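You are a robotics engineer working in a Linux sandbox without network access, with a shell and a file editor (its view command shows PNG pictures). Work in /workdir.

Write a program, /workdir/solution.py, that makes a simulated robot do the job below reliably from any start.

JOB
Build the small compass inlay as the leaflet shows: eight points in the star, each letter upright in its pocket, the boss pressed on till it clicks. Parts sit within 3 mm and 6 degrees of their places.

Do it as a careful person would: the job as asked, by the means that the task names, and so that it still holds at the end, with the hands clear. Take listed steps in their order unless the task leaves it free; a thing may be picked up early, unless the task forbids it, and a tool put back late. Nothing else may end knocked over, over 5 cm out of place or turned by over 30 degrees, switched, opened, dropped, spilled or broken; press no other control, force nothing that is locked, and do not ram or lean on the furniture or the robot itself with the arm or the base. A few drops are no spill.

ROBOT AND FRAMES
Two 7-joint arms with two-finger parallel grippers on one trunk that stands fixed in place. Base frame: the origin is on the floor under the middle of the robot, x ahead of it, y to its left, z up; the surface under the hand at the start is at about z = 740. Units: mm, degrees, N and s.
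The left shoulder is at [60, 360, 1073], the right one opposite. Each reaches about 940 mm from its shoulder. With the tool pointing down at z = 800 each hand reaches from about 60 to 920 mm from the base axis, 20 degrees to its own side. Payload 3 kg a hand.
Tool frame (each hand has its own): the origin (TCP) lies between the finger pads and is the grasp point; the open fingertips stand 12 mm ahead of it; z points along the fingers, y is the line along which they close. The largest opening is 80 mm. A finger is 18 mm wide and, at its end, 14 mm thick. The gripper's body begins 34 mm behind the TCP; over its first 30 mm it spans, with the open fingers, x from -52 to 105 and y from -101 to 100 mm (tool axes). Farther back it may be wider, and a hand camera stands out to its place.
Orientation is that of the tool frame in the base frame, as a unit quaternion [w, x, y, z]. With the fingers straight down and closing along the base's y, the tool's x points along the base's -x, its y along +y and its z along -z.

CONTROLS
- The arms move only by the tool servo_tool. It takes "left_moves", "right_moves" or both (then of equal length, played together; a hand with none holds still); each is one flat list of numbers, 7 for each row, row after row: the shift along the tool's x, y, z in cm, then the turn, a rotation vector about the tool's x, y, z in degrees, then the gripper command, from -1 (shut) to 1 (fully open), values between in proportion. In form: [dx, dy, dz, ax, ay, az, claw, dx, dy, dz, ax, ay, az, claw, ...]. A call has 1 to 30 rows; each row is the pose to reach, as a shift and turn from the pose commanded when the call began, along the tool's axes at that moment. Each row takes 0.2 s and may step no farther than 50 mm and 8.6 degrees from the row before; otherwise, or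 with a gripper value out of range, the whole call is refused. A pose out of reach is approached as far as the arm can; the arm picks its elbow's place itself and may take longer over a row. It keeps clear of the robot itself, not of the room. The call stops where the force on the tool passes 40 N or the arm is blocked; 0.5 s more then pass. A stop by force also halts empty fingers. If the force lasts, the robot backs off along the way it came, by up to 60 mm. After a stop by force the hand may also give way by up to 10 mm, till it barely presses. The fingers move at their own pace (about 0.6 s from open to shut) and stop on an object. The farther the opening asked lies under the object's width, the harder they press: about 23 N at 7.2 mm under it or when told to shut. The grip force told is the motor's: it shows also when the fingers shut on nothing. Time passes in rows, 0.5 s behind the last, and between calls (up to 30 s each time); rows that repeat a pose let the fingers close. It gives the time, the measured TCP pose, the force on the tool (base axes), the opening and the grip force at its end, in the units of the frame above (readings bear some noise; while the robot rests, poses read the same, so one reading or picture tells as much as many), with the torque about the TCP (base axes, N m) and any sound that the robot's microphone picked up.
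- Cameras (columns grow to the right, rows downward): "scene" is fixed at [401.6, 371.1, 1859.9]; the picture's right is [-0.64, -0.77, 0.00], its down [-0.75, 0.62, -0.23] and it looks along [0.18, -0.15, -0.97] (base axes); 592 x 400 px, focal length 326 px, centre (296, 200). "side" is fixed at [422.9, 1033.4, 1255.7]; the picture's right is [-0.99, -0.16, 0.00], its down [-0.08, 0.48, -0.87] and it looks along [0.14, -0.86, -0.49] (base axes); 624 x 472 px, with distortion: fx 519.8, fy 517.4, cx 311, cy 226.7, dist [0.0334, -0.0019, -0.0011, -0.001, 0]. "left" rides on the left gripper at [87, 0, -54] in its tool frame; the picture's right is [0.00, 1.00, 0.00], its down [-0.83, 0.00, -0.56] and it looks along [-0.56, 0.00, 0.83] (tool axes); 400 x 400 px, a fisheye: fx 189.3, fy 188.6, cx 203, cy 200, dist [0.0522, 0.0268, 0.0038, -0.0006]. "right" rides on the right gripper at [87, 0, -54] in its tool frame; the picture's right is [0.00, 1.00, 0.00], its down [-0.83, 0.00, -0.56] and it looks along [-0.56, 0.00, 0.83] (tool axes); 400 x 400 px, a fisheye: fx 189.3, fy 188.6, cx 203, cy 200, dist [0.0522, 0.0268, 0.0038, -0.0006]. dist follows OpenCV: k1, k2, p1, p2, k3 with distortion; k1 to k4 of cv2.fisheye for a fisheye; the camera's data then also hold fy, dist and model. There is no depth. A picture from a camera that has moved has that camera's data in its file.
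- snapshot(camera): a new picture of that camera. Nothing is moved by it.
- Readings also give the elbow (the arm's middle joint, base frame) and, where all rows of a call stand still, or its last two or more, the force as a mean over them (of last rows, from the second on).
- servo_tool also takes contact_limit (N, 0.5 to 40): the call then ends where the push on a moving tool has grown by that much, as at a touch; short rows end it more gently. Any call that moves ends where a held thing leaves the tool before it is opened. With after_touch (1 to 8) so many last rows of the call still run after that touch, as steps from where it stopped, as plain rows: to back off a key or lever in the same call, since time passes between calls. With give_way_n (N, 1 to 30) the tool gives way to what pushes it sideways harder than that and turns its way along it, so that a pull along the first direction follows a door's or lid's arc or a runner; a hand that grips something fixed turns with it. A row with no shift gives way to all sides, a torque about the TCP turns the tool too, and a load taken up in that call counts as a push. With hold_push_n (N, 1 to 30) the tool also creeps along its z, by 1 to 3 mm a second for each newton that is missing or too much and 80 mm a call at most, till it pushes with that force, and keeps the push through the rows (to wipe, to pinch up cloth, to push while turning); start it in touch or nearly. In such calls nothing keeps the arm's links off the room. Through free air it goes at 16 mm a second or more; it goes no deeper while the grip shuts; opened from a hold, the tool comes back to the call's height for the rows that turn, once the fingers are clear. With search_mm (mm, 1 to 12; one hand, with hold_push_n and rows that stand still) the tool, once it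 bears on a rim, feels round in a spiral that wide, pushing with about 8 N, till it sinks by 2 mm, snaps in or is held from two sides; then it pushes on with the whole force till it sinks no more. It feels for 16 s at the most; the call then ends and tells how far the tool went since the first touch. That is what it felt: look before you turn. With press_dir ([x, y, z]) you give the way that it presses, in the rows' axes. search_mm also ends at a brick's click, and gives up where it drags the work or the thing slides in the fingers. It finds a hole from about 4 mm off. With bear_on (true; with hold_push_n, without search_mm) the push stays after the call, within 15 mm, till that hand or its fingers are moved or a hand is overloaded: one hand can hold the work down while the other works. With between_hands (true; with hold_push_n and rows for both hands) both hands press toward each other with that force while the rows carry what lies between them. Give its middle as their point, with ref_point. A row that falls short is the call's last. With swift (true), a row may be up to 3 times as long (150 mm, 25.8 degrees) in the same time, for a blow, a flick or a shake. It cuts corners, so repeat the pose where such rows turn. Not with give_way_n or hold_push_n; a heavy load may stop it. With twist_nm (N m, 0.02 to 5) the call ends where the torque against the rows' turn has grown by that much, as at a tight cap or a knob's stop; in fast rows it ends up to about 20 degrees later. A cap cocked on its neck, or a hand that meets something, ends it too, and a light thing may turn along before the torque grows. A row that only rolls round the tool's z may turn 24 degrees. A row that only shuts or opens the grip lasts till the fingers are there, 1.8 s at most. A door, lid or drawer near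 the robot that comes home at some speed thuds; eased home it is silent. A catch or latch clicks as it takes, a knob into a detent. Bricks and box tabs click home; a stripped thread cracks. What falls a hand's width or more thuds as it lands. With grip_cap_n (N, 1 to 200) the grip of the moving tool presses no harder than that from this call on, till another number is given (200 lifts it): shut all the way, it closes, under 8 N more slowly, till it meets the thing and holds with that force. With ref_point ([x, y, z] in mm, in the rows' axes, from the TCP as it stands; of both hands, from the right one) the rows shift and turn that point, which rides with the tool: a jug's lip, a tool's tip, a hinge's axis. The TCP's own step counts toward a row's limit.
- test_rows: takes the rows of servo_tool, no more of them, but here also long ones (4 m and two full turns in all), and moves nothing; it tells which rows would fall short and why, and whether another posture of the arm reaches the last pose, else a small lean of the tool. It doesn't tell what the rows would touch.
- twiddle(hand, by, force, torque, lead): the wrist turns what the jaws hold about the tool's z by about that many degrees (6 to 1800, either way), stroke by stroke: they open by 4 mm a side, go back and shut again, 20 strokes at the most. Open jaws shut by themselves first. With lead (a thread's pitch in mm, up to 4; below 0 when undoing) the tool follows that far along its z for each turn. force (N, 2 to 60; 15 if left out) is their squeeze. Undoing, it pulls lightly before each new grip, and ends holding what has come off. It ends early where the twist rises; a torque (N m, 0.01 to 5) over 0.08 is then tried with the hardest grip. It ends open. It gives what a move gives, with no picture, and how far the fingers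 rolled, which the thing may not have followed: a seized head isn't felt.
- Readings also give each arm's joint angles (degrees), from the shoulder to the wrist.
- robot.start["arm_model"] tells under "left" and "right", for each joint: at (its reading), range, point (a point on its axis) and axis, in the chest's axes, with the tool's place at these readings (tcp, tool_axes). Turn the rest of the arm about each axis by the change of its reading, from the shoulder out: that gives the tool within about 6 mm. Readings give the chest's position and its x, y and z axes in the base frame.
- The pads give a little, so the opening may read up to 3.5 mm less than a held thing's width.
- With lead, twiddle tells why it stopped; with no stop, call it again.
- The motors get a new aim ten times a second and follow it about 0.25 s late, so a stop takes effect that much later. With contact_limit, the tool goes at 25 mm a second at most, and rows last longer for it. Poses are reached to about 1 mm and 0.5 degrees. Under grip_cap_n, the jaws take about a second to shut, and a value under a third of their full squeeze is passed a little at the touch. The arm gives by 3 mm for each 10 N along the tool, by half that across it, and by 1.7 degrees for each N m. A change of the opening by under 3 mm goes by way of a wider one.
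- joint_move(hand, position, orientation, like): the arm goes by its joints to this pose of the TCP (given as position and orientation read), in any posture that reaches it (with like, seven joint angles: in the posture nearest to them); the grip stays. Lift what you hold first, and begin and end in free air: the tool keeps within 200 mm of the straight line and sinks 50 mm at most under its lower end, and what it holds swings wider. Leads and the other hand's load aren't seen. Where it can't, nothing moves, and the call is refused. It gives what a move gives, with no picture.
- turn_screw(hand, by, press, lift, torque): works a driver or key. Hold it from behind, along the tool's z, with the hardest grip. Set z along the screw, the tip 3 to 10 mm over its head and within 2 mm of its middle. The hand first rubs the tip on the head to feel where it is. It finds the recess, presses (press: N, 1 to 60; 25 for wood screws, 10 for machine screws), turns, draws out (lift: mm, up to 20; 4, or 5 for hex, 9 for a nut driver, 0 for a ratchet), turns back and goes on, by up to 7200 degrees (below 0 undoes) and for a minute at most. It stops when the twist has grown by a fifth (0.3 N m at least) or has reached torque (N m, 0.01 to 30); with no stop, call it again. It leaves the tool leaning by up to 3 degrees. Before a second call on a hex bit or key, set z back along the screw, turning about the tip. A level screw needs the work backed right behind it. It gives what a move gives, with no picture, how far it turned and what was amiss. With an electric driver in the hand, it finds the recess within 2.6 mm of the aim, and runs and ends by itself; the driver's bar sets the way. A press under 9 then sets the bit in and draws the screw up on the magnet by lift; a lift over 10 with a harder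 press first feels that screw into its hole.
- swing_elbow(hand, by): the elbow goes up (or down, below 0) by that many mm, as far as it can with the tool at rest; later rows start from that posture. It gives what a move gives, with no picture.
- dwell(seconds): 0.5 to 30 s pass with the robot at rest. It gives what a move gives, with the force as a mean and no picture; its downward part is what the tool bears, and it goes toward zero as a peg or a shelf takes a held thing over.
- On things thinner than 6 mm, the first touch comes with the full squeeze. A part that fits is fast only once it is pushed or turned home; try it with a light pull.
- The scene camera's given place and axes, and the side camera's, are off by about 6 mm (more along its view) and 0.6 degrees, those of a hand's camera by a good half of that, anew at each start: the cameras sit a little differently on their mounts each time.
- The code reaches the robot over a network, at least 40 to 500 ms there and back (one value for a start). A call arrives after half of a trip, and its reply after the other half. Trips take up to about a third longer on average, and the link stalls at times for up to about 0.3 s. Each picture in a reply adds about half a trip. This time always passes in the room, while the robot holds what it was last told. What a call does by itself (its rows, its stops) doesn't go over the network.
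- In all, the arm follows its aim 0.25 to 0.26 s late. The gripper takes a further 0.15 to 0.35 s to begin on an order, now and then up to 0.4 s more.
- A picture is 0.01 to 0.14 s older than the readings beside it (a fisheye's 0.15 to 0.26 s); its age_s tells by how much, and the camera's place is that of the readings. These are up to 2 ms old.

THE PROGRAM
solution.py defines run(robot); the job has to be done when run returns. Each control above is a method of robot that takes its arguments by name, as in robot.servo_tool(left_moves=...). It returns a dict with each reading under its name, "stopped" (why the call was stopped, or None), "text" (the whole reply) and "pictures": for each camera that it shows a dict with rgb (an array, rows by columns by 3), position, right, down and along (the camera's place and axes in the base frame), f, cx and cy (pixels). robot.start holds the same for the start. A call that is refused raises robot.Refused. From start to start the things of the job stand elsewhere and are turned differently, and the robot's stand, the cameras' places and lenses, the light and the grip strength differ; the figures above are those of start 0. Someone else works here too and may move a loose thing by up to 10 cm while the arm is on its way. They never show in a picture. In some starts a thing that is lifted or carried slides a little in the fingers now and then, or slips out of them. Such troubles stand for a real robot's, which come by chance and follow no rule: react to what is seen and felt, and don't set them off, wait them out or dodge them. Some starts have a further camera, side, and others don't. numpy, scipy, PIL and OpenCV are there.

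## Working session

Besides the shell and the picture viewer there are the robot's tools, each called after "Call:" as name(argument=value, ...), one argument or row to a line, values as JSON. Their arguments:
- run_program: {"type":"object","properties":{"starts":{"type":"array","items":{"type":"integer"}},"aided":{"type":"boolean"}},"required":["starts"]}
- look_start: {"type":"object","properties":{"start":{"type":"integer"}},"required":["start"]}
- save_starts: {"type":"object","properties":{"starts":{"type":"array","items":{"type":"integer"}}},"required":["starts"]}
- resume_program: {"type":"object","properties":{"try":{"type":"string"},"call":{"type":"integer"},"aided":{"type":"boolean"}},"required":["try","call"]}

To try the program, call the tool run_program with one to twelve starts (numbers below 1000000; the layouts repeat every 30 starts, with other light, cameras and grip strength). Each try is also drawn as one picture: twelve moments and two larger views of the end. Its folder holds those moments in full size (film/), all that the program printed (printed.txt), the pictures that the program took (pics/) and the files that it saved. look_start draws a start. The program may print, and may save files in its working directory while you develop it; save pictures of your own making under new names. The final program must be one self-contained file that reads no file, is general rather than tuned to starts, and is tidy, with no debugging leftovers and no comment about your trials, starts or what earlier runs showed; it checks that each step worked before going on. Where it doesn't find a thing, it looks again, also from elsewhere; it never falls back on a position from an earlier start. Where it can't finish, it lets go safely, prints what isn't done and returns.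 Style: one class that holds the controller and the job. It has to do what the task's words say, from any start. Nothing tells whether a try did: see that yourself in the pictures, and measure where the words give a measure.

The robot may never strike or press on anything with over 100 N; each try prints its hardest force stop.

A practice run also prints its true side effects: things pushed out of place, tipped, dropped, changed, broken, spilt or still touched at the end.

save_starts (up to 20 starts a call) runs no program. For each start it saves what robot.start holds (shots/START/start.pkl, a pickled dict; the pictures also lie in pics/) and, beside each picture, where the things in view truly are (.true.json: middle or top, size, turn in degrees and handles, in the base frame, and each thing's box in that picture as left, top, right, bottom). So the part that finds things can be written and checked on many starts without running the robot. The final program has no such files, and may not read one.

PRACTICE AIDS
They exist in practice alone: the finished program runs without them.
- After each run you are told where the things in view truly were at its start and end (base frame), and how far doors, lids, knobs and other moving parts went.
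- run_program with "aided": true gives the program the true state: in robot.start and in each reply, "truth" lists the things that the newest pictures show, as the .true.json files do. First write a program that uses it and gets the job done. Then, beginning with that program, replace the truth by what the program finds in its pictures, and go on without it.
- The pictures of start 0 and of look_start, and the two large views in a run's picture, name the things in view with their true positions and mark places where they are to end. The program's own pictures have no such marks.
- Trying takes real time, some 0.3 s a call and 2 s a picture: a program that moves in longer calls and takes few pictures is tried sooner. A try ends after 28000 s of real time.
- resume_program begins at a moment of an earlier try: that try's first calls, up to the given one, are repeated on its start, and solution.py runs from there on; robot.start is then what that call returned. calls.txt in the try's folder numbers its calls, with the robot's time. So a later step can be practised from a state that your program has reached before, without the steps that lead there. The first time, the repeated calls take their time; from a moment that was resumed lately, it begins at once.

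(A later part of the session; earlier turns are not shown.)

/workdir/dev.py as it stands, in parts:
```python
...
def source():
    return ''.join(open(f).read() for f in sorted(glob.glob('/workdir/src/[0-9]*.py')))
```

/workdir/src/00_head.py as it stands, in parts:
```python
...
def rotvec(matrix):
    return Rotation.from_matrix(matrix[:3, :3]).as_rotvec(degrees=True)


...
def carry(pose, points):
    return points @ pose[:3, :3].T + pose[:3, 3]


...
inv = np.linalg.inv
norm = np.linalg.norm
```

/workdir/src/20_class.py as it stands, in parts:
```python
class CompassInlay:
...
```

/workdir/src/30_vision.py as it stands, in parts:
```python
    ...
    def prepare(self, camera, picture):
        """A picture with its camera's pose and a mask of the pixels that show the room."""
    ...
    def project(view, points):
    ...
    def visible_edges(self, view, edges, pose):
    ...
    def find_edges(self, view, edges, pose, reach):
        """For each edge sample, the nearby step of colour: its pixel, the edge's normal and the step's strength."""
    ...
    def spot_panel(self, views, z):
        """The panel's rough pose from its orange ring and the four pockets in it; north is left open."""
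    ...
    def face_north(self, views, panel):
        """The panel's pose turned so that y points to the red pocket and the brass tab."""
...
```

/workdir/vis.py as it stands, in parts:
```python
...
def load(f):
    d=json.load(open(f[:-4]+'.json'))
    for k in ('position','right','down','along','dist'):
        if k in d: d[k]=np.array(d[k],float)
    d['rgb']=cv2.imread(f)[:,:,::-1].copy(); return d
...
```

```bash
cd /workdir; for f in src/30_vision.py src/motion_dev.py dev.py t1.py truth.py; do echo "=== $f"; cat $f; done
```

```text
=== src/30_vision.py
    # ------------------------------------------------------------------ pictures

    def look(self, camera):
        return self.prepare(camera, self.robot.snapshot(camera=camera)["pictures"][camera])

    def prepare(self, camera, picture):
        """A picture with its camera's pose and a mask of the pixels that show the room."""
        axes = np.column_stack([picture["right"], picture["down"], picture["along"]])
        view = dict(picture, hand=camera, rgb=picture["rgb"].astype(np.float32),
                    pose=frame(picture["position"], Rotation.from_matrix(axes).as_matrix()))
        rows, columns = np.indices(view["rgb"].shape[:2])
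        view["mask"] = np.ones(rows.shape, np.uint8)
        if camera in HANDS:
            view["tool"] = shifted(view["pose"], -self.camera_offset[camera]) @ inv(self.nominal_mount[camera])
            view["pose"] = view["tool"] @ self.mount[camera]
            view["mask"][np.hypot(columns - view["cx"], rows - view["cy"]) > 1.16 * view["f"]] = 0
            body = self.project(view, carry(view["tool"], box([28], np.linspace(-300, 300, 61), [-35])))
            view["mask"][rows > np.interp(columns, *body.T)] = 0
            half = self.reading[camera + "_width"] / 2
            for side in (-1, 1):
                pad = box((-10.5, 10.5), (side * (half - 0.5), side * (half + 15)), (-11, 13))
                root = box((-12, 12), (side * (half + 2), side * (half + 29)), (-36,))
                self.hide(view, carry(view["tool"], pad))
                self.hide(view, carry(view["tool"], np.vstack([pad[::2], root])))
        view["mask"][[0, -1]] = view["mask"][:, [0, -1]] = 0
        view["bright"] = max(float(np.median(view["rgb"][view["mask"] > 0][:, 0])), 20.0)
        return view

    @staticmethod
    def project(view, points):
        local = (points - view["pose"][:3, 3]) @ view["pose"][:3, :3]
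        flat, depth = local[..., :2], local[..., 2:]
        if view.get("model") == "fisheye":
            radius = norm(flat, axis=-1, keepdims=True) + 1e-9
            angle = np.minimum(np.arctan2(radius, depth), 1.6)
            flat = flat / radius * angle * np.polyval([*view["dist"][::-1], 1], angle ** 2)
        else:
            flat = flat / np.maximum(depth, 1.0)
            if "dist" in view:
                flat = flat * (1 + view["dist"][0] * np.sum(flat ** 2, axis=-1, keepdims=True))
        return flat * (view["f"], view.get("fy", view["f"])) + (view["cx"] - 0.5, view["cy"] - 0.5)

    def hide(self, view, points, margin=1):
        """Masks the convex thing with these corners."""
        hull = cv2.convexHull(np.round(self.project(view, points)).astype(np.int32))
        cv2.fillConvexPoly(view["mask"], hull, 0)
        cv2.polylines(view["mask"], [hull], True, 0, 2 * margin)

    @staticmethod
    def sample(image, pixels, method=cv2.INTER_LINEAR):
        return cv2.remap(image, pixels.astype(np.float32), None, method)

    def flatten(self, view, pose, half, step):
        """The picture laid onto the x-y plane of a pose: points, colours and where they are valid."""
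        points = grid(half, step) @ pose[:3, :2].T + pose[:3, 3]
        pixels = self.project(view, points)
        return points, self.sample(view["rgb"], pixels), self.sample(view["mask"], pixels, cv2.INTER_NEAREST) > 0

    # ------------------------------------------------------------------ fitting edges

    def visible_edges(self, view, edges, pose):
        sight = carry(inv(pose), view["pose"][:3, 3]) - edges["point"]
        distance = norm(sight, axis=1)
        face, other = (np.sum(edges[name] * sight, axis=1) / distance for name in ("face", "other"))
        wide = np.minimum(face, other) * 20 * view["f"] / distance > 3
        shown = np.choose(edges["sort"], [face > 0.1, (face * other < 0) | wide, face * other < 0])
        pixels = self.project(view, carry(pose, edges["point"]))
        return edges[shown & (self.sample(view["mask"], pixels[None], cv2.INTER_NEAREST)[0] > 0)]

    def find_edges(self, view, edges, pose, reach):
        """For each edge sample, the nearby step of colour: its pixel, the edge's normal and the step's strength."""
        points = carry(pose, edges["point"])
        pixels = self.project(view, points)
        along = self.project(view, points + 0.1 * edges["along"] @ pose[:3, :3].T) - pixels
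        along /= norm(along, axis=1)[:, None] + 1e-12
        normal = np.column_stack([-along[:, 1], along[:, 0]])
        offsets = np.arange(-reach - 2, reach + 2.01, 0.25)
        across = pixels[:, None] + normal[:, None] * offsets[:, None]
        profile = sum(self.sample(view["rgb"], across + shift * along[:, None], cv2.INTER_CUBIC) for shift in (-1, 0, 1)) / 3
        slope = 4 * gaussian_filter1d(profile, 2.0, axis=1, order=1) / view["bright"]
        step = np.where(edges["colour"].any(axis=1)[:, None], np.einsum("nkc,nc->nk", slope, edges["colour"]), norm(slope, axis=2))
        peaks = (step >= np.roll(step, 1, 1)) & (step > np.roll(step, -1, 1)) & (abs(offsets) <= reach)
        merit = np.where(peaks, np.sqrt(np.maximum(step, 0)) * np.exp(-0.5 * (offsets / reach) ** 2), 0)
        best, row = np.clip(merit.argmax(axis=1), 1, len(offsets) - 2), np.arange(len(edges))
        before, peak, after = (step[row, best + k] for k in (-1, 0, 1))
        offset = offsets[best] + 0.125 * np.clip((before - after) / np.minimum(before - 2 * peak + after, -1e-9), -1, 1)
        return pixels + normal * offset[:, None], normal, np.where(merit[row, best] > 0, peak, 0)

    def fit(self, views, edges, guess, slack=FLAT, reaches=(6, 4, 3, 2, 1.5), anchor=None):
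        """Pose of a model near the guess, and the share of its visible edges that the pictures bear out."""
        pose, anchor, support = guess, guess if anchor is None else anchor, 0.0
        nudges = [frame(d[:3], rotation(d[3:])) for d in 0.05 * np.eye(6)]
        for reach in reaches:
            found = []
            for view in views:
                shown = self.visible_edges(view, edges, pose)
                if len(shown) >= 12:
                    found.append((view, shown["point"], *self.find_edges(view, shown, pose, reach)))
            if not found:
                return pose, 0.0
            strength = np.concatenate([entry[4] for entry in found])

            def misses(trial):
                return np.concatenate([np.sum((self.project(view, carry(trial, points)) - pixels) * normal, axis=1)
                                       for view, points, pixels, normal, _ in found])

            miss = misses(pose)
            slopes = np.column_stack([(misses(pose @ nudge) - miss) / 0.05 for nudge in nudges])
            stray = inv(anchor) @ pose
            stray, stiffness, change = np.r_[stray[:3, 3], rotvec(stray)], np.asarray(slack, float) ** -2, np.zeros(6)
            for scale in np.linspace(reach / 2, reach / 5, 5):
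                weight = np.clip(strength / 0.15, 0, 1) / (1 + ((miss + slopes @ change) / scale) ** 2) ** 2
                change = -np.linalg.solve((slopes.T * weight) @ slopes + np.diag(stiffness),
                                          (slopes.T * weight) @ miss + stiffness * stray)
            pose = pose @ frame(change[:3], rotation(change[3:]))
            support = float(np.mean((abs(miss + slopes @ change) < 0.8) * np.clip(strength / 0.05, 0, 1)))
        return pose, support

    # ------------------------------------------------------------------ the panel

    def spot_panel(self, views, z):
        """The panel's rough pose from its orange ring and the four pockets in it; north is left open."""
        step = 3.0
        total = seen = 0
        for view in views:
            points, colours, valid = self.flatten(view, level([680, 50, z], 0), 500, step)
            redness = (colours[..., 0] - colours[..., 1]) / (colours[..., 0] + colours[..., 1] + 10)
            total, seen = total + valid * np.clip((redness - 0.24) / 0.05, -1, 1), seen + valid
        orange = (total / np.maximum(seen, 1)).astype(np.float32)
        radius = norm(grid(190, step), axis=-1)
        ring, rest = abs(radius - 131) < 18, (abs(radius - 92) < 12) | (abs(radius - 173) < 15)
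        score = cv2.filter2D(orange, -1, ring / ring.sum() - rest / rest.sum(), borderType=cv2.BORDER_CONSTANT) / 2
        middle = points.reshape(-1, 3)[score.argmax()]
        offset = points - middle
        band = (abs(norm(offset, axis=-1) - POCKET_RADIUS) < 13) * (1 - orange) * (seen > 0)
        yaw = np.degrees(np.angle(np.sum(band * np.exp(4j * np.arctan2(offset[..., 1], offset[..., 0]))))) / 4
        return level(middle, yaw), float(score.max())

    def face_north(self, views, panel):
        """The panel's pose turned so that y points to the red pocket and the brass tab."""
        def evidence(pose):
            floor, tab = (carry(pose, lift(grid(half, 2).reshape(-1, 2) + (0, y), z))
                          for half, y, z in ((9, POCKET_RADIUS, -RECESS), (10, 175, -PANEL_HEIGHT / 2)))
            score = 0.0
            for points, channel in ((floor, 1), (tab, 2)):
                pixels = [self.project(view, points)[None] for view in views]
                colours = np.vstack([self.sample(view["rgb"], p)[self.sample(view["mask"], p, cv2.INTER_NEAREST) > 0]
                                     for view, p in zip(views, pixels)])
                if len(colours):
                    score += np.median((colours[:, 0] - colours[:, channel]) / (colours[:, 0] + colours[:, channel] + 10))
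            return score

        return max((panel @ level([0, 0, 0], quarter) for quarter in (0, 90, 180, 270)), key=evidence)

    def fit_mount(self, hand, views, panel):
        """Finds where the camera sits on the hand from several views of the panel; returns the misfit in pixels."""
        found = []
        for view in views:
            pose, support = self.fit([view], EDGES["panel"], panel, FREE, (12, 9, 6, 4, 3, 2, 1.5))
            shown = self.visible_edges(view, EDGES["panel"], pose)
            if support < 0.5:
                return panel, np.inf
            pixels, normal, strength = self.find_edges(view, shown, pose, 1.5)
            clear = strength > 0.08
            found.append((view, shown["point"][clear], pixels[clear], normal[clear]))

        def unpack(x):
            return self.nominal_mount[hand] @ frame(x[:3], rotation(x[3:6])), panel @ level([x[6], x[7], 0], x[8])

        def misses(x):
            mount, pose = unpack(x)
            return np.concatenate([np.sum((self.project(dict(view, pose=view["tool"] @ mount), carry(pose, points)) - pixels)
                                          * normal, axis=1) for view, points, pixels, normal in found])

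        best = least_squares(misses, np.zeros(9), loss="soft_l1", f_scale=0.3)
        self.mount[hand], panel = unpack(best.x)
        return panel, float(np.percentile(abs(best.fun), 80))

=== src/motion_dev.py
UPPER_ARM, FOREARM, FOREARM_BEND, WRIST_OFFSET, HAND_LENGTH = 326.6, 392.8, 12.1, 88.0, 207.0
class M:
    def __init__(self, robot):
        self.robot = robot
        self.reading = robot.start
        self.aim = {hand: self.pose(hand) for hand in HANDS}
        self.opening = {hand: 80.0 for hand in HANDS}
        self.shoulder = {hand: np.add(robot.start["chest position"], robot.start["arm_model"][hand]["point"][0]) for hand in HANDS}
        self.log = []

    def pose(self, hand):
        w, x, y, z = self.reading[hand + "_orientation"]
        return frame(self.reading[hand + "_position"], Rotation.from_quat([x, y, z, w]).as_matrix())

    def posture(self, hand, pose):
        along, back = pose[:3, 2], -pose[:3, 0]
        flange = pose[:3, 3] - HAND_LENGTH * along - self.shoulder[hand]
        wrist = flange
        for _ in range(4):
            span = norm(wrist)
            cosine = (FOREARM ** 2 + span ** 2 - UPPER_ARM ** 2) / (2 * FOREARM * span)
            slope = np.arcsin(wrist[2] / span) - np.arccos(np.clip(cosine, -1, 1)) - np.radians(FOREARM_BEND)
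            forearm = np.cos(slope) * heading(np.degrees(np.arctan2(wrist[1], wrist[0]))) + np.sin(slope) * UP
            offset = forearm - (forearm @ along) * along
            offset /= norm(offset)
            wrist = flange - WRIST_OFFSET * offset
        roll = np.degrees(np.arctan2(np.cross(back, offset) @ along, back @ offset))
        return norm(wrist), wrap(SIDE[hand] * roll + 45) - 45

    def wound_yaw(self, hand, pose):
        x, y = (pose[:3, 3] - self.shoulder[hand])[:2]
        middle = np.degrees(np.arctan2(y, x)) - 45 * SIDE[hand]
        return middle + wrap(yaw_of(pose) - middle)

    def between(self, hand, start, goal, step):
        yaws = [self.wound_yaw(hand, pose) for pose in (start, goal)]
        first, last = (turn("z", -yaw) @ pose[:3, :3] for yaw, pose in zip(yaws, (start, goal)))
        lean, shift = rotvec(last @ first.T), goal[:3, 3] - start[:3, 3]
        count = int(np.ceil(max(norm(shift) / step, np.hypot(yaws[1] - yaws[0], norm(lean)) / 7.5, 1)))
        return [frame(start[:3, 3] + t * shift, turn("z", yaws[0] + t * (yaws[1] - yaws[0])) @ rotation(t * lean) @ first)
                for t in np.arange(1, count + 1) / count]

    def move(self, hand, *goals, step=45.0, rest=0, opening=None, **options):
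        if opening is not None:
            self.opening[hand] = opening
        path = [self.aim[hand]]
        for goal in goals:
            path += self.between(hand, path[-1], goal, step)
        path = path[1:] + path[-1:] * rest
        while path:
            size = 30 if len(path) <= 30 and norm(rotvec(inv(self.aim[hand]) @ path[len(path) // 2])) < 80 else 22
            part, path = path[:size], path[size:]
            steps = [inv(self.aim[hand]) @ pose for pose in part]
            rows = [float(v) for s in steps for v in (*s[:3, 3] / 10, *rotvec(s), self.opening[hand] / 40 - 1)]
            self.reading = self.robot.servo_tool(**{hand + "_moves": rows}, **options)
            now = self.pose(hand)
            miss = now[:3, 3] - part[-1][:3, 3]
            twist = rotvec(now @ inv(part[-1]))
            if self.reading["stopped"] or norm(miss) > 5 or norm(twist) > 2:
                self.aim[hand] = now
                print('short', miss, twist, self.reading["stopped"])
                return False
            self.aim[hand] = frame(part[-1][:3, 3] + 0.3 * miss, rotation(0.3 * twist) @ part[-1][:3, :3])
        return True

    def snap(s, c, tag=''):
        r = s.robot.snapshot(camera=c); p = r['pictures'][c]
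        s.log.append((tag, c, p, {k: v for k, v in s.reading.items() if k not in ('pictures', 'text')}))
        return p
=== dev.py
import pickle, types, glob, sys, time
import numpy as np
np.set_printoptions(suppress=True,precision=2,linewidth=200)
def source():
    return ''.join(open(f).read() for f in sorted(glob.glob('/workdir/src/[0-9]*.py')))
=== t1.py
from dev import *
exec(source())
from truth import things, kind
for s in range(30):
    st=pickle.load(open(f'shots/{s}/start.pkl','rb')); c=CompassInlay(types.SimpleNamespace(start=st))
    V=[c.prepare(k,p) for k,p in st['pictures'].items() if k!='side']
    P,sc=c.spot_panel(V,765); t=[t for t in things(s) if kind(t)=='panel'][0]; C=np.array(t['centre'])-14*heading(t['yaw']+90)
    P=c.face_north(V,P)
    print(s,(P[:3,3]-C)[:2],round(wrap(yaw_of(P)-t['yaw']),1),round(sc,2),end=' | ')
print()
cal={}
for s in (0,1,3,7,11,19,23,26):
    st=pickle.load(open(f'shots/{s}/start.pkl','rb')); c=CompassInlay(types.SimpleNamespace(start=st))
    L=pickle.load(open(f'runs/007_start{s}/log.pkl','rb'))
    for h in HANDS:
        V=[c.prepare(h,l[2]) for l in L if l[0]=='cal' and l[1]==h]
        t0=time.time(); P,sc=c.spot_panel(V[:1],765); P,sup=c.fit(V[:1],EDGES['panel'],P); P=c.face_north(V,P)
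        P,mis=c.fit_mount(h,V,P); D=inv(c.nominal_mount[h])@c.mount[h]
        print(s,h,round(sc,2),round(sup,2),P[:3,3],round(yaw_of(P),2),round(mis,2),D[:3,3],rotvec(D),c.camera_offset[h],round(time.time()-t0,1))
        cal[s,h]=c.mount[h]
pickle.dump(cal,open('cal.pkl','wb'))
=== truth.py
import json,glob,numpy as np
def things(s):
    T={}
    for f in glob.glob(f'/workdir/shots/{s%30}/pics/*.true.json'):
        for t in json.load(open(f))['things']: T[(t['name'],tuple(t['centre']))]=t
    return list(T.values())
def kind(t):
    n=t['name']
    for k,v in (('cream','cream'),('orange','orange'),('north','N'),('east','E'),('south','S'),('west','W'),('boss','boss'),('panel','panel')):
        if k in n: return v
```

```bash
cd /workdir; cat solution.py | tail -60; cat vis.py mont.py; cat ba1.py; python t1.py
```

```text
        return [frame(start[:3, 3] + t * shift, turn("z", yaws[0] + t * (yaws[1] - yaws[0])) @ rotation(t * lean) @ first)
                for t in np.arange(1, count + 1) / count]

    def move(self, hand, *goals, step=45.0, rest=0, opening=None, **options):
        if opening is not None:
            self.opening[hand] = opening
        path = [self.aim[hand]]
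        for goal in goals:
            path += self.between(hand, path[-1], goal, step)
        path = path[1:] + path[-1:] * rest
        while path:
            size = 30 if len(path) <= 30 and norm(rotvec(inv(self.aim[hand]) @ path[len(path) // 2])) < 80 else 22
            part, path = path[:size], path[size:]
            steps = [inv(self.aim[hand]) @ pose for pose in part]
            rows = [float(v) for s in steps for v in (*s[:3, 3] / 10, *rotvec(s), self.opening[hand] / 40 - 1)]
            self.reading = self.robot.servo_tool(**{hand + "_moves": rows}, **options)
            now = self.pose(hand)
            miss = now[:3, 3] - part[-1][:3, 3]
            twist = rotvec(now @ inv(part[-1]))
            if self.reading["stopped"] or norm(miss) > 5 or norm(twist) > 2:
                self.aim[hand] = now
                print('short', miss, twist, self.reading["stopped"])
                return False
            self.aim[hand] = frame(part[-1][:3, 3] + 0.3 * miss, rotation(0.3 * twist) @ part[-1][:3, :3])
        return True

    def snap(s, c, tag=''):
        r = s.robot.snapshot(camera=c); p = r['pictures'][c]
        s.log.append((tag, c, p, {k: v for k, v in s.reading.items() if k not in ('pictures', 'text')}))
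        return p
import pickle
np.set_printoptions(suppress=True, precision=2, linewidth=200)
def run(robot):
    m = M(robot); T = robot.start['truth']
    pan = [t for t in T if 'panel' in t['name']][0]
    C = np.array(pan['centre']) - 14 * heading(pan['yaw'] + 90)
    park = {h: tool([380, 480 * SIDE[h], 1020]) for h in HANDS}
    m.move('right', park['right'])
    for h in HANDS:
        s = SIDE[h]
        def go(pose, tag):
            m.move(h, pose, rest=1); print(h, tag if isinstance(tag, str) else tag[0], np.array(m.posture(h, pose)), m.reading[h + '_joint angles'], m.pose(h)[:3, 3] - pose[:3, 3], rotvec(m.pose(h) @ inv(pose))); m.snap(h, tag)
        for x in (480, 640, 800):
            go(tool([x, C[1] + s * 370, 960]), 'survey')
        for yaw, lean, z, back in ((0, 0, 900, 0), (-90 * s, 0, 860, 10), (-170 * s, 20, 880, 30), (50 * s, 0, 840, 0)):
            p = C - back * heading(yaw); p[2] = z
            go(tool(p, yaw, lean), 'cal')
        m.move(h, at_height(m.aim[h], 900))
        for t in T:
            if (t['centre'][1] - C[1]) * s > 0 and any(k in t['name'] for k in ('point', 'tile', 'boss')):
                p = np.array(t['centre']); p[2] = 812
                v = p - m.shoulder[h]; az = np.degrees(np.arctan2(v[1], v[0]))
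                if norm(v[:2]) > 795: p[:2] -= v[:2] * (1 - 795 / norm(v[:2]))
                base = t['yaw'] + (112.5 if 'point' in t['name'] else 0)
                yaw = az + wrap(base - az, 180) if p[0] < 740 else az
                m.move(h, at_height(m.aim[h], 850), tool([p[0], p[1], 850], yaw))
                go(tool(p, yaw), ('part', t))
        m.move(h, at_height(m.aim[h], 950), park[h])
    m.snap('scene', 'scene')
    pickle.dump(m.log, open('log.pkl', 'wb'))
import numpy as np, cv2, json
def load(f):
    d=json.load(open(f[:-4]+'.json'))
    for k in ('position','right','down','along','dist'):
        if k in d: d[k]=np.array(d[k],float)
    d['rgb']=cv2.imread(f)[:,:,::-1].copy(); return d
def project(c,P):
    A=np.array([c['right'],c['down'],c['along']])
    q=(P-c['position'])@A.T
    fy=c.get('fy',c['f'])
    if c.get('model')=='fisheye':
        r=np.hypot(q[...,0],q[...,1])+1e-9; t=np.arctan2(r,q[...,2]); k=c['dist']; t2=t*t
        s=t*(1+t2*(k[0]+t2*(k[1]+t2*(k[2]+t2*k[3]))))/r
        x,y=q[...,0]*s,q[...,1]*s
    else:
        x,y=q[...,0]/q[...,2],q[...,1]/q[...,2]
        if 'dist' in c:
            k1,k2,p1,p2,k3=c['dist']; r2=x*x+y*y; g=1+r2*(k1+r2*(k2+r2*k3))
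            x,y=x*g+2*p1*x*y+p2*(r2+2*x*x),y*g+p1*(r2+2*y*y)+2*p2*x*y
    return np.stack([c['cx']+c['f']*x,c['cy']+fy*y],-1)
def plane(c,o,u,v,half,res,interp=cv2.INTER_CUBIC):
    g=np.arange(-half,half+1e-6,res); U,V=np.meshgrid(g,-g)
    P=np.array(o,float)+U[...,None]*np.array(u,float)+V[...,None]*np.array(v,float)
    p=project(c,P).astype(np.float32)
    return cv2.remap(c['rgb'],p[...,0],p[...,1],interp)
def top(c,x,y,z,yaw,half,res):
    a=np.radians(yaw)
    return plane(c,[x,y,z],[np.cos(a),np.sin(a),0],[-np.sin(a),np.cos(a),0],half,res)
import sys,cv2,numpy as np
def mont(files,out,cols=3,sc=1.6):
    ims=[]
    for f in files:
        im=cv2.imread(f) if isinstance(f,str) else f
        im=cv2.resize(im,None,fx=sc,fy=sc,interpolation=cv2.INTER_CUBIC)
        if isinstance(f,str): cv2.putText(im,f.split('/')[-1][:-4],(5,18),0,0.6,(0,255,0),1)
        ims.append(im)
    h=max(i.shape[0] for i in ims); w=max(i.shape[1] for i in ims)
    rows=(len(ims)+cols-1)//cols
    c=np.zeros((rows*h,cols*w,3),np.uint8)
    for k,i in enumerate(ims): c[k//cols*h:k//cols*h+i.shape[0],k%cols*w:k%cols*w+i.shape[1]]=i
    cv2.imwrite(out,c)
if __name__=='__main__':
    mont(sys.argv[4:],sys.argv[1],int(sys.argv[2]),float(sys.argv[3]))
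import pickle, numpy as np, cv2, sys
from scipy.spatial.transform import Rotation as Rot
from scipy.optimize import least_squares
from scipy.ndimage import map_coordinates, gaussian_filter1d
from vis import project
np.set_printoptions(suppress=True,precision=3,linewidth=200)
L=pickle.load(open(sys.argv[1],'rb'))
V=[l for l in L if l[0] in('cal','step')]
def rz(a): return Rot.from_euler('z',a,degrees=True).as_matrix()
def poly(pts,sp=4,m=3):
    P=[];N=[]
    for a,b in zip(pts,np.roll(pts,-1,0)):
        n=int(round((np.linalg.norm(b-a)-2*m)/sp)) if False else 8
        t=np.linspace(.12,.88,n)[:,None]; d=(b-a)/np.linalg.norm(b-a)
        P+=list(a+t*(b-a)); N+=[[d[1],-d[0]]]*n
    return np.array(P),np.array(N)
def model(g):
    ro,ri,r1,r2,r3,pc,ph,dz1,dz3=g
    a=np.radians(np.arange(16)*22.5); r=np.where(np.arange(16)%2,ri,ro)
    out=[]
    P,N=poly(np.c_[r*np.cos(a),r*np.sin(a)]); out.append((P,N,0))
    a=np.radians(np.arange(0,360,5)+2); u=np.c_[np.cos(a),np.sin(a)]
    out+= [(u*r1,u,dz1),(u*r2,-u,dz1),(u*r3,-u,dz3)]
    for k in range(4):
        c=pc*np.array([np.cos(k*np.pi/2),np.sin(k*np.pi/2)])
        P,N=poly(c+ph*np.array([[1,1],[-1,1],[-1,-1],[1,-1.]])); out.append((P,N,0))
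    P=np.vstack([np.c_[p,np.full(len(p),z)] for p,n,z in out]); N=np.vstack([np.c_[n,np.zeros(len(n))] for p,n,z in out])
    return P,N
def cam(c,e,intr=(0,0,0),dv=np.zeros(6)):
    A=np.array([c['right'],c['down'],c['along']]).T
    d=dict(c); pos=c['position']+A@e[:3]+dv[:3]; A=Rot.from_rotvec(dv[3:],degrees=True).as_matrix()@A@Rot.from_rotvec(e[3:6],degrees=True).as_matrix()
    d.update(position=pos,right=A[:,0],down=A[:,1],along=A[:,2],f=c['f']+intr[0],fy=c['fy']+intr[0],cx=c['cx']+intr[1],cy=c['cy']+intr[2]); return d
def world(x):
    P,N=model(x[10:19]); R=rz(x[3]); return P@R.T+x[:3],N@R.T
x=np.r_[660,29,765,-3, np.zeros(6), 102,55.5,106.5,110.5,153,130,16.3,0,0, 0, 0,0,0]
def measure(x,rad,dvs):
    P,N=world(x); M=[]
    for l,dv in zip(V,dvs):
        c=cam(l[2],x[4:10],x[20:23],dv); p=project(c,P); T=np.cross(N,[0,0,1])
        t=project(c,P+T*.1)-p; t/=np.linalg.norm(t,axis=1)[:,None]; n=np.c_[-t[:,1],t[:,0]]
        n*=np.sign(((project(c,P+N*.1)-p)*n).sum(1))[:,None]
        s=np.arange(-rad-1,rad+1.01,.25); im=l[2]['rgb'][:,:,0].astype(float)
        prof=0
        for o in (-1,0,1):
            q=p[:,None]+n[:,None]*s[:,None]+o*t[:,None]
            prof=prof+map_coordinates(im,[q[...,1],q[...,0]],order=3,mode='nearest')/3
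        g=gaussian_filter1d(prof,2,axis=1,order=1)*4
        k=g[:,4:-4].argmax(1)+4; i=np.arange(len(k)); a,b,cc=g[i,k-1],g[i,k],g[i,k+1]
        off=s[k]+.25*np.clip(.5*(a-cc)/np.minimum(a-2*b+cc,-1e-6),-1,1)
        ok=(b>6)&(np.abs(off)<rad-.1)&(np.hypot(*(p-200).T)<205)&(p[:,1]<245)&(p.min(1)>5)&(p.max(1)<394)
        M.append((ok,(p+n*off[:,None])[ok],n[ok]))
    return M
def res(x,M,dvs):
    P,N=world(x)
    return [((project(cam(l[2],x[4:10],x[20:23],dv),P[ok])-q)*n).sum(1)-x[19] for l,(ok,q,n),dv in zip(V,M,dvs)]
dvs=np.zeros((len(V),6))
for rad,free in ((7,list(range(10))),(4,list(range(10))),(2,list(range(20))),(1.5,list(range(20))),(1.5,list(range(23)))):
    M=measure(x,rad,dvs)
    def f(z):
        y=x.copy(); y[free]=z; return np.concatenate(res(y,M,dvs))
    r=least_squares(f,x[free],loss='soft_l1',f_scale=.3); x[free]=r.x
    print(rad,'mad',np.median(abs(r.fun))*1.48,x[:4],x[4:10],x[10:19],x[19:])
for i,(l,(ok,q,n)) in enumerate(zip(V,M)):
    P,N=world(x)
    f=lambda dv:((project(cam(l[2],x[4:10],x[20:23],dv),P[ok])-q)*n).sum(1)-x[19]
    r=least_squares(f,np.zeros(6),loss='soft_l1',f_scale=.3)
    c=l[2]['position']; shift=r.x[:3]+np.cross(np.radians(r.x[3:]),x[:3]-c)
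    print(l[0],ok.sum(),'mad %.3f -> %.3f'%(np.median(abs(f(np.zeros(6))))*1.48,np.median(abs(r.fun))*1.48),r.x,'at panel',shift)
0 [0.97 2.98] 2.0 0.76 | 1 [5. 0.] 1.5 0.77 | 2 [ 0. -1.] -0.9 0.73 | 3 [ 4.   -2.76] -0.4 0.71 | 4 [ 2.98 -1.27] -0.4 0.74 | 5 [-1.02 -0.73] 2.6 0.78 | 6 [1.99 1.51] 0.1 0.8 | 7 [ 1. -4.] 0.0 0.84 | 8 [ 3. -1.] -2.4 0.66 | 9 [0. 3.] 0.9 0.71 | 10 [3.97 2.98] 1.9 0.59 | 11 [7. 0.] 0.0 0.65 | 12 [2. 2.] -0.8 0.73 | 13 [-2.  1.] 0.1 0.8 | 14 [-3. -2.] -0.1 0.76 | 15 [0.97 1.02] 2.5 0.75 | 16 [ 1.   -1.76] -1.7 0.67 | 17 [1.99 7.51] -1.3 0.56 | 18 [ 6. -1.] -0.7 0.76 | 19 [-1.27  0.98] 0.9 0.67 | 20 [ 4.97 -0.98] 3.4 0.78 | 21 [-0.01  1.51] -3.7 0.6 | 22 [-0.01 -0.49] 3.0 0.8 | 23 [6. 3.] 0.8 0.86 | 24 [ 1. -3.] 1.4 0.62 | 25 [4. 4.] 0.7 0.74 | 26 [ 0.99 -2.49] 2.9 0.6 | 27 [-3. -3.] 2.0 0.67 | 28 [-4.01  0.49] -2.1 0.77 | 29 [-1.03  6.02] 0.3 0.82 | 
0 left 0.82 0.7 [618.63 163.67 764.99] -86.24 0.48 [ 0.51 -1.75 -2.46] [-0.18 -0.47  0.66] [-0.9 -0.3 -0.8] 0.3
0 right 0.83 0.73 [618.43 163.39 765.01] -85.96 0.45 [-1.17  0.51  2.37] [-0.1  -0.15  0.01] [-0.3  0.1  0.3] 0.2
1 left 0.81 0.98 [713.66  31.68 764.99] -89.74 0.45 [-0.66 -3.87 -2.48] [-0.18 -0.11  0.23] [ 0.9  0.5 -0.7] 0.2
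1 right 0.84 0.91 [713.89  31.88 765.01] -89.94 0.49 [-0.73 -0.79 -0.24] [ 0.28 -0.5   0.36] [0.3 0.2 0.2] 0.2
3 left 0.86 0.81 [711.44 109.51 764.99] -88.2 0.59 [ 1.56 -1.06 -2.47] [ 0.38  0.16 -0.03] [-0.7  0.7 -1.2] 0.2
3 right 0.85 0.88 [710.86 109.01 765.  ] -87.03 0.56 [-2.51 -1.6  -1.63] [ 0.12  0.53 -1.74] [0.1 0.3 0.4] 0.2
7 left 0.78 0.29 [733.36 134.26 765.  ] -90.18 inf [-0.  0.  0.] [ 0.  0. -0.] [-0.4  0.9 -1. ] 0.2
7 right 0.58 0.47 [666.1  173.66 765.  ] -86.49 0.36 [-3.41  1.3  -1.85] [-0.55  1.19 -1.42] [0.  0.3 0.1] 0.2
11 left 0.8 0.56 [733.8   35.16 765.01] -89.77 0.62 [ 0.35 -3.85  0.01] [-0.06  0.06 -0.23] [-0.4 -1.2 -1.1] 0.2
11 right 0.84 0.9 [733.48  35.09 765.01] -89.9 0.4 [-0.07  1.54  1.47] [-0.01  0.38 -0.01] [-0.1 -0.6  0.7] 0.2
19 left 0.81 0.75 [600.36  28.06 765.  ] -2.85 0.76 [-0.59  0.24  1.26] [-0.24 -0.01 -0.33] [ 0.9 -0.1 -0.9] 0.2
19 right 0.71 0.36 [600.24  27.69 765.  ] -2.66 0.69 [2.15 0.3  7.62] [-0.38  0.04 -0.09] [ 0.5 -0.3  0.4] 0.2
23 left 0.85 0.29 [683.16  35.06 765.  ] -90.16 0.47 [ 4.77 -0.38 -4.33] [-0.21 -0.34  0.07] [ 0.  -0.7 -0.9] 0.2
23 right 0.81 0.97 [682.64  35.08 765.  ] -89.98 0.35 [ 1.48 -4.35 -2.1 ] [-0.13 -0.46 -0.14] [ 0.2 -0.3  0.3] 0.2
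26 left 0.78 0.42 [624.88  94.79 765.  ] -92.16 0.47 [ 3.06 -0.39  5.03] [-0.11  0.23  0.1 ] [ 0.8  0.9 -1.1] 0.2
26 right 0.71 0.46 [624.8   94.51 765.  ] -91.82 0.54 [-2.93 -1.73  3.85] [-0.45 -0.04 -0.21] [0.4 0.1 0.4] 0.2
```

View /workdir/start0/pics/000_scene.png

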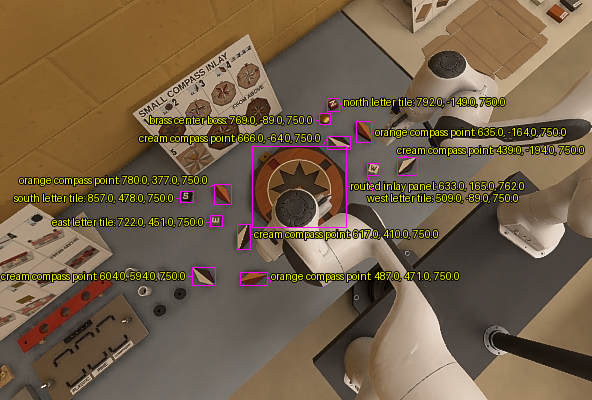

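```bash
cd /workdir; cat > t2.py <<'E'
from dev import *
exec(source())
s=int(sys.argv[1]); h=sys.argv[2]
st=pickle.load(open(f'shots/{s}/start.pkl','rb')); c=CompassInlay(types.SimpleNamespace(start=st))
L=pickle.load(open(f'runs/007_start{s}/log.pkl','rb'))
LL=[l for l in L if l[0]=='cal' and l[1]==h]
V=[c.prepare(h,l[2]) for l in LL]
P,sc=c.spot_panel(V[:1],765); P,sup=c.fit(V[:1],EDGES['panel'],P); P=c.face_north(V,P)
ims=[]
for v,l in zip(V,LL):
    c.reading=l[3]
    pose,sup=c.fit([v],EDGES['panel'],P,FREE,(12,9,6,4,3,2,1.5))
    sh=c.visible_edges(v,EDGES['panel'],pose); px,n,stg=c.find_edges(v,sh,pose,1.5)
    pr=c.project(v,carry(pose,sh['point'])); m=((pr-px)*n).sum(1)
    D=inv(c.pose(h))@v['tool']
    print(round(sup,2),pose[:3,3],rotvec(pose),np.median(abs(m))*1.48,'tool diff',D[:3,3],rotvec(D), l[2]['age_s'])
    r=norm(sh['point'][:,:2],axis=1)
    for nm,k in (('star',r<104),('r107',abs(r-107)<.3),('r110',abs(r-110)<.3),('r152',abs(r-152.5)<.3),('pock',(r>112)&(r<150))):
        print('   ',nm,k.sum(),'mean %.2f sd %.2f str %.2f'%(m[k].mean(),m[k].std(),np.median(stg[k])))
    im=cv2.resize(l[2]['rgb'][:,:,::-1],None,fx=3,fy=3,interpolation=cv2.INTER_CUBIC)
    for p,q,nn,mm in zip(pr,px,n,m):
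        a=(p+.5)*3-.5; b=a-nn*mm*15
        cv2.line(im,tuple(np.round(a).astype(int)),tuple(np.round(b).astype(int)),(0,255,0),1)
    ims.append(im[:800])
cv2.imwrite('v/a.png',np.vstack([np.hstack(ims[:2]),np.hstack(ims[2:])]))
E
python t2.py 3 right
```

```text
0.94 [713.66 110.7  764.7 ] [  0.34   0.41 -88.85] 0.44786301121873906 tool diff [ 0.31 -0.03 -0.09] [-0.01  0.01  0.08] 0.23
    star 144 mean 0.35 sd 0.32 str 0.46
    r107 90 mean 0.41 sd 0.15 str 0.62
    r110 90 mean -0.46 sd 0.15 str 0.70
    r152 120 mean -0.13 sd 0.12 str 0.27
    pock 128 mean 0.55 sd 1.02 str 0.35
0.89 [709.83 111.78 764.29] [ -0.56   0.28 -88.66] 0.3085077923935911 tool diff [-0.02 -0.03 -0.07] [-0.02 -0.16  0.06] 0.21
    star 144 mean 0.19 sd 0.21 str 0.46
    r107 90 mean 0.13 sd 0.11 str 0.58
    r110 90 mean -0.76 sd 0.20 str 0.65
    r152 104 mean -0.33 sd 0.32 str 0.26
    pock 128 mean 0.40 sd 0.77 str 0.38
0.94 [709.05 111.43 764.52] [ -0.54   0.1  -89.02] 0.3769395052168478 tool diff [-0.09  0.18 -0.12] [-0.   -0.1   0.01] 0.23
    star 144 mean 0.21 sd 0.17 str 0.50
    r107 87 mean 0.18 sd 0.10 str 0.61
    r110 87 mean -0.67 sd 0.19 str 0.69
    r152 104 mean -0.29 sd 0.28 str 0.27
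    pock 122 mean 0.15 sd 0.60 str 0.40
0.93 [709.94 111.66 764.81] [ -0.5    0.22 -88.69] 0.34780191368307356 tool diff [-0.19  0.18 -0.33] [-0.03 -0.2   0.07] 0.216
    star 144 mean 0.18 sd 0.17 str 0.47
    r107 87 mean 0.17 sd 0.11 str 0.58
    r110 86 mean -0.69 sd 0.21 str 0.66
    r152 103 mean -0.30 sd 0.29 str 0.26
    pock 128 mean 0.30 sd 0.69 str 0.38
```

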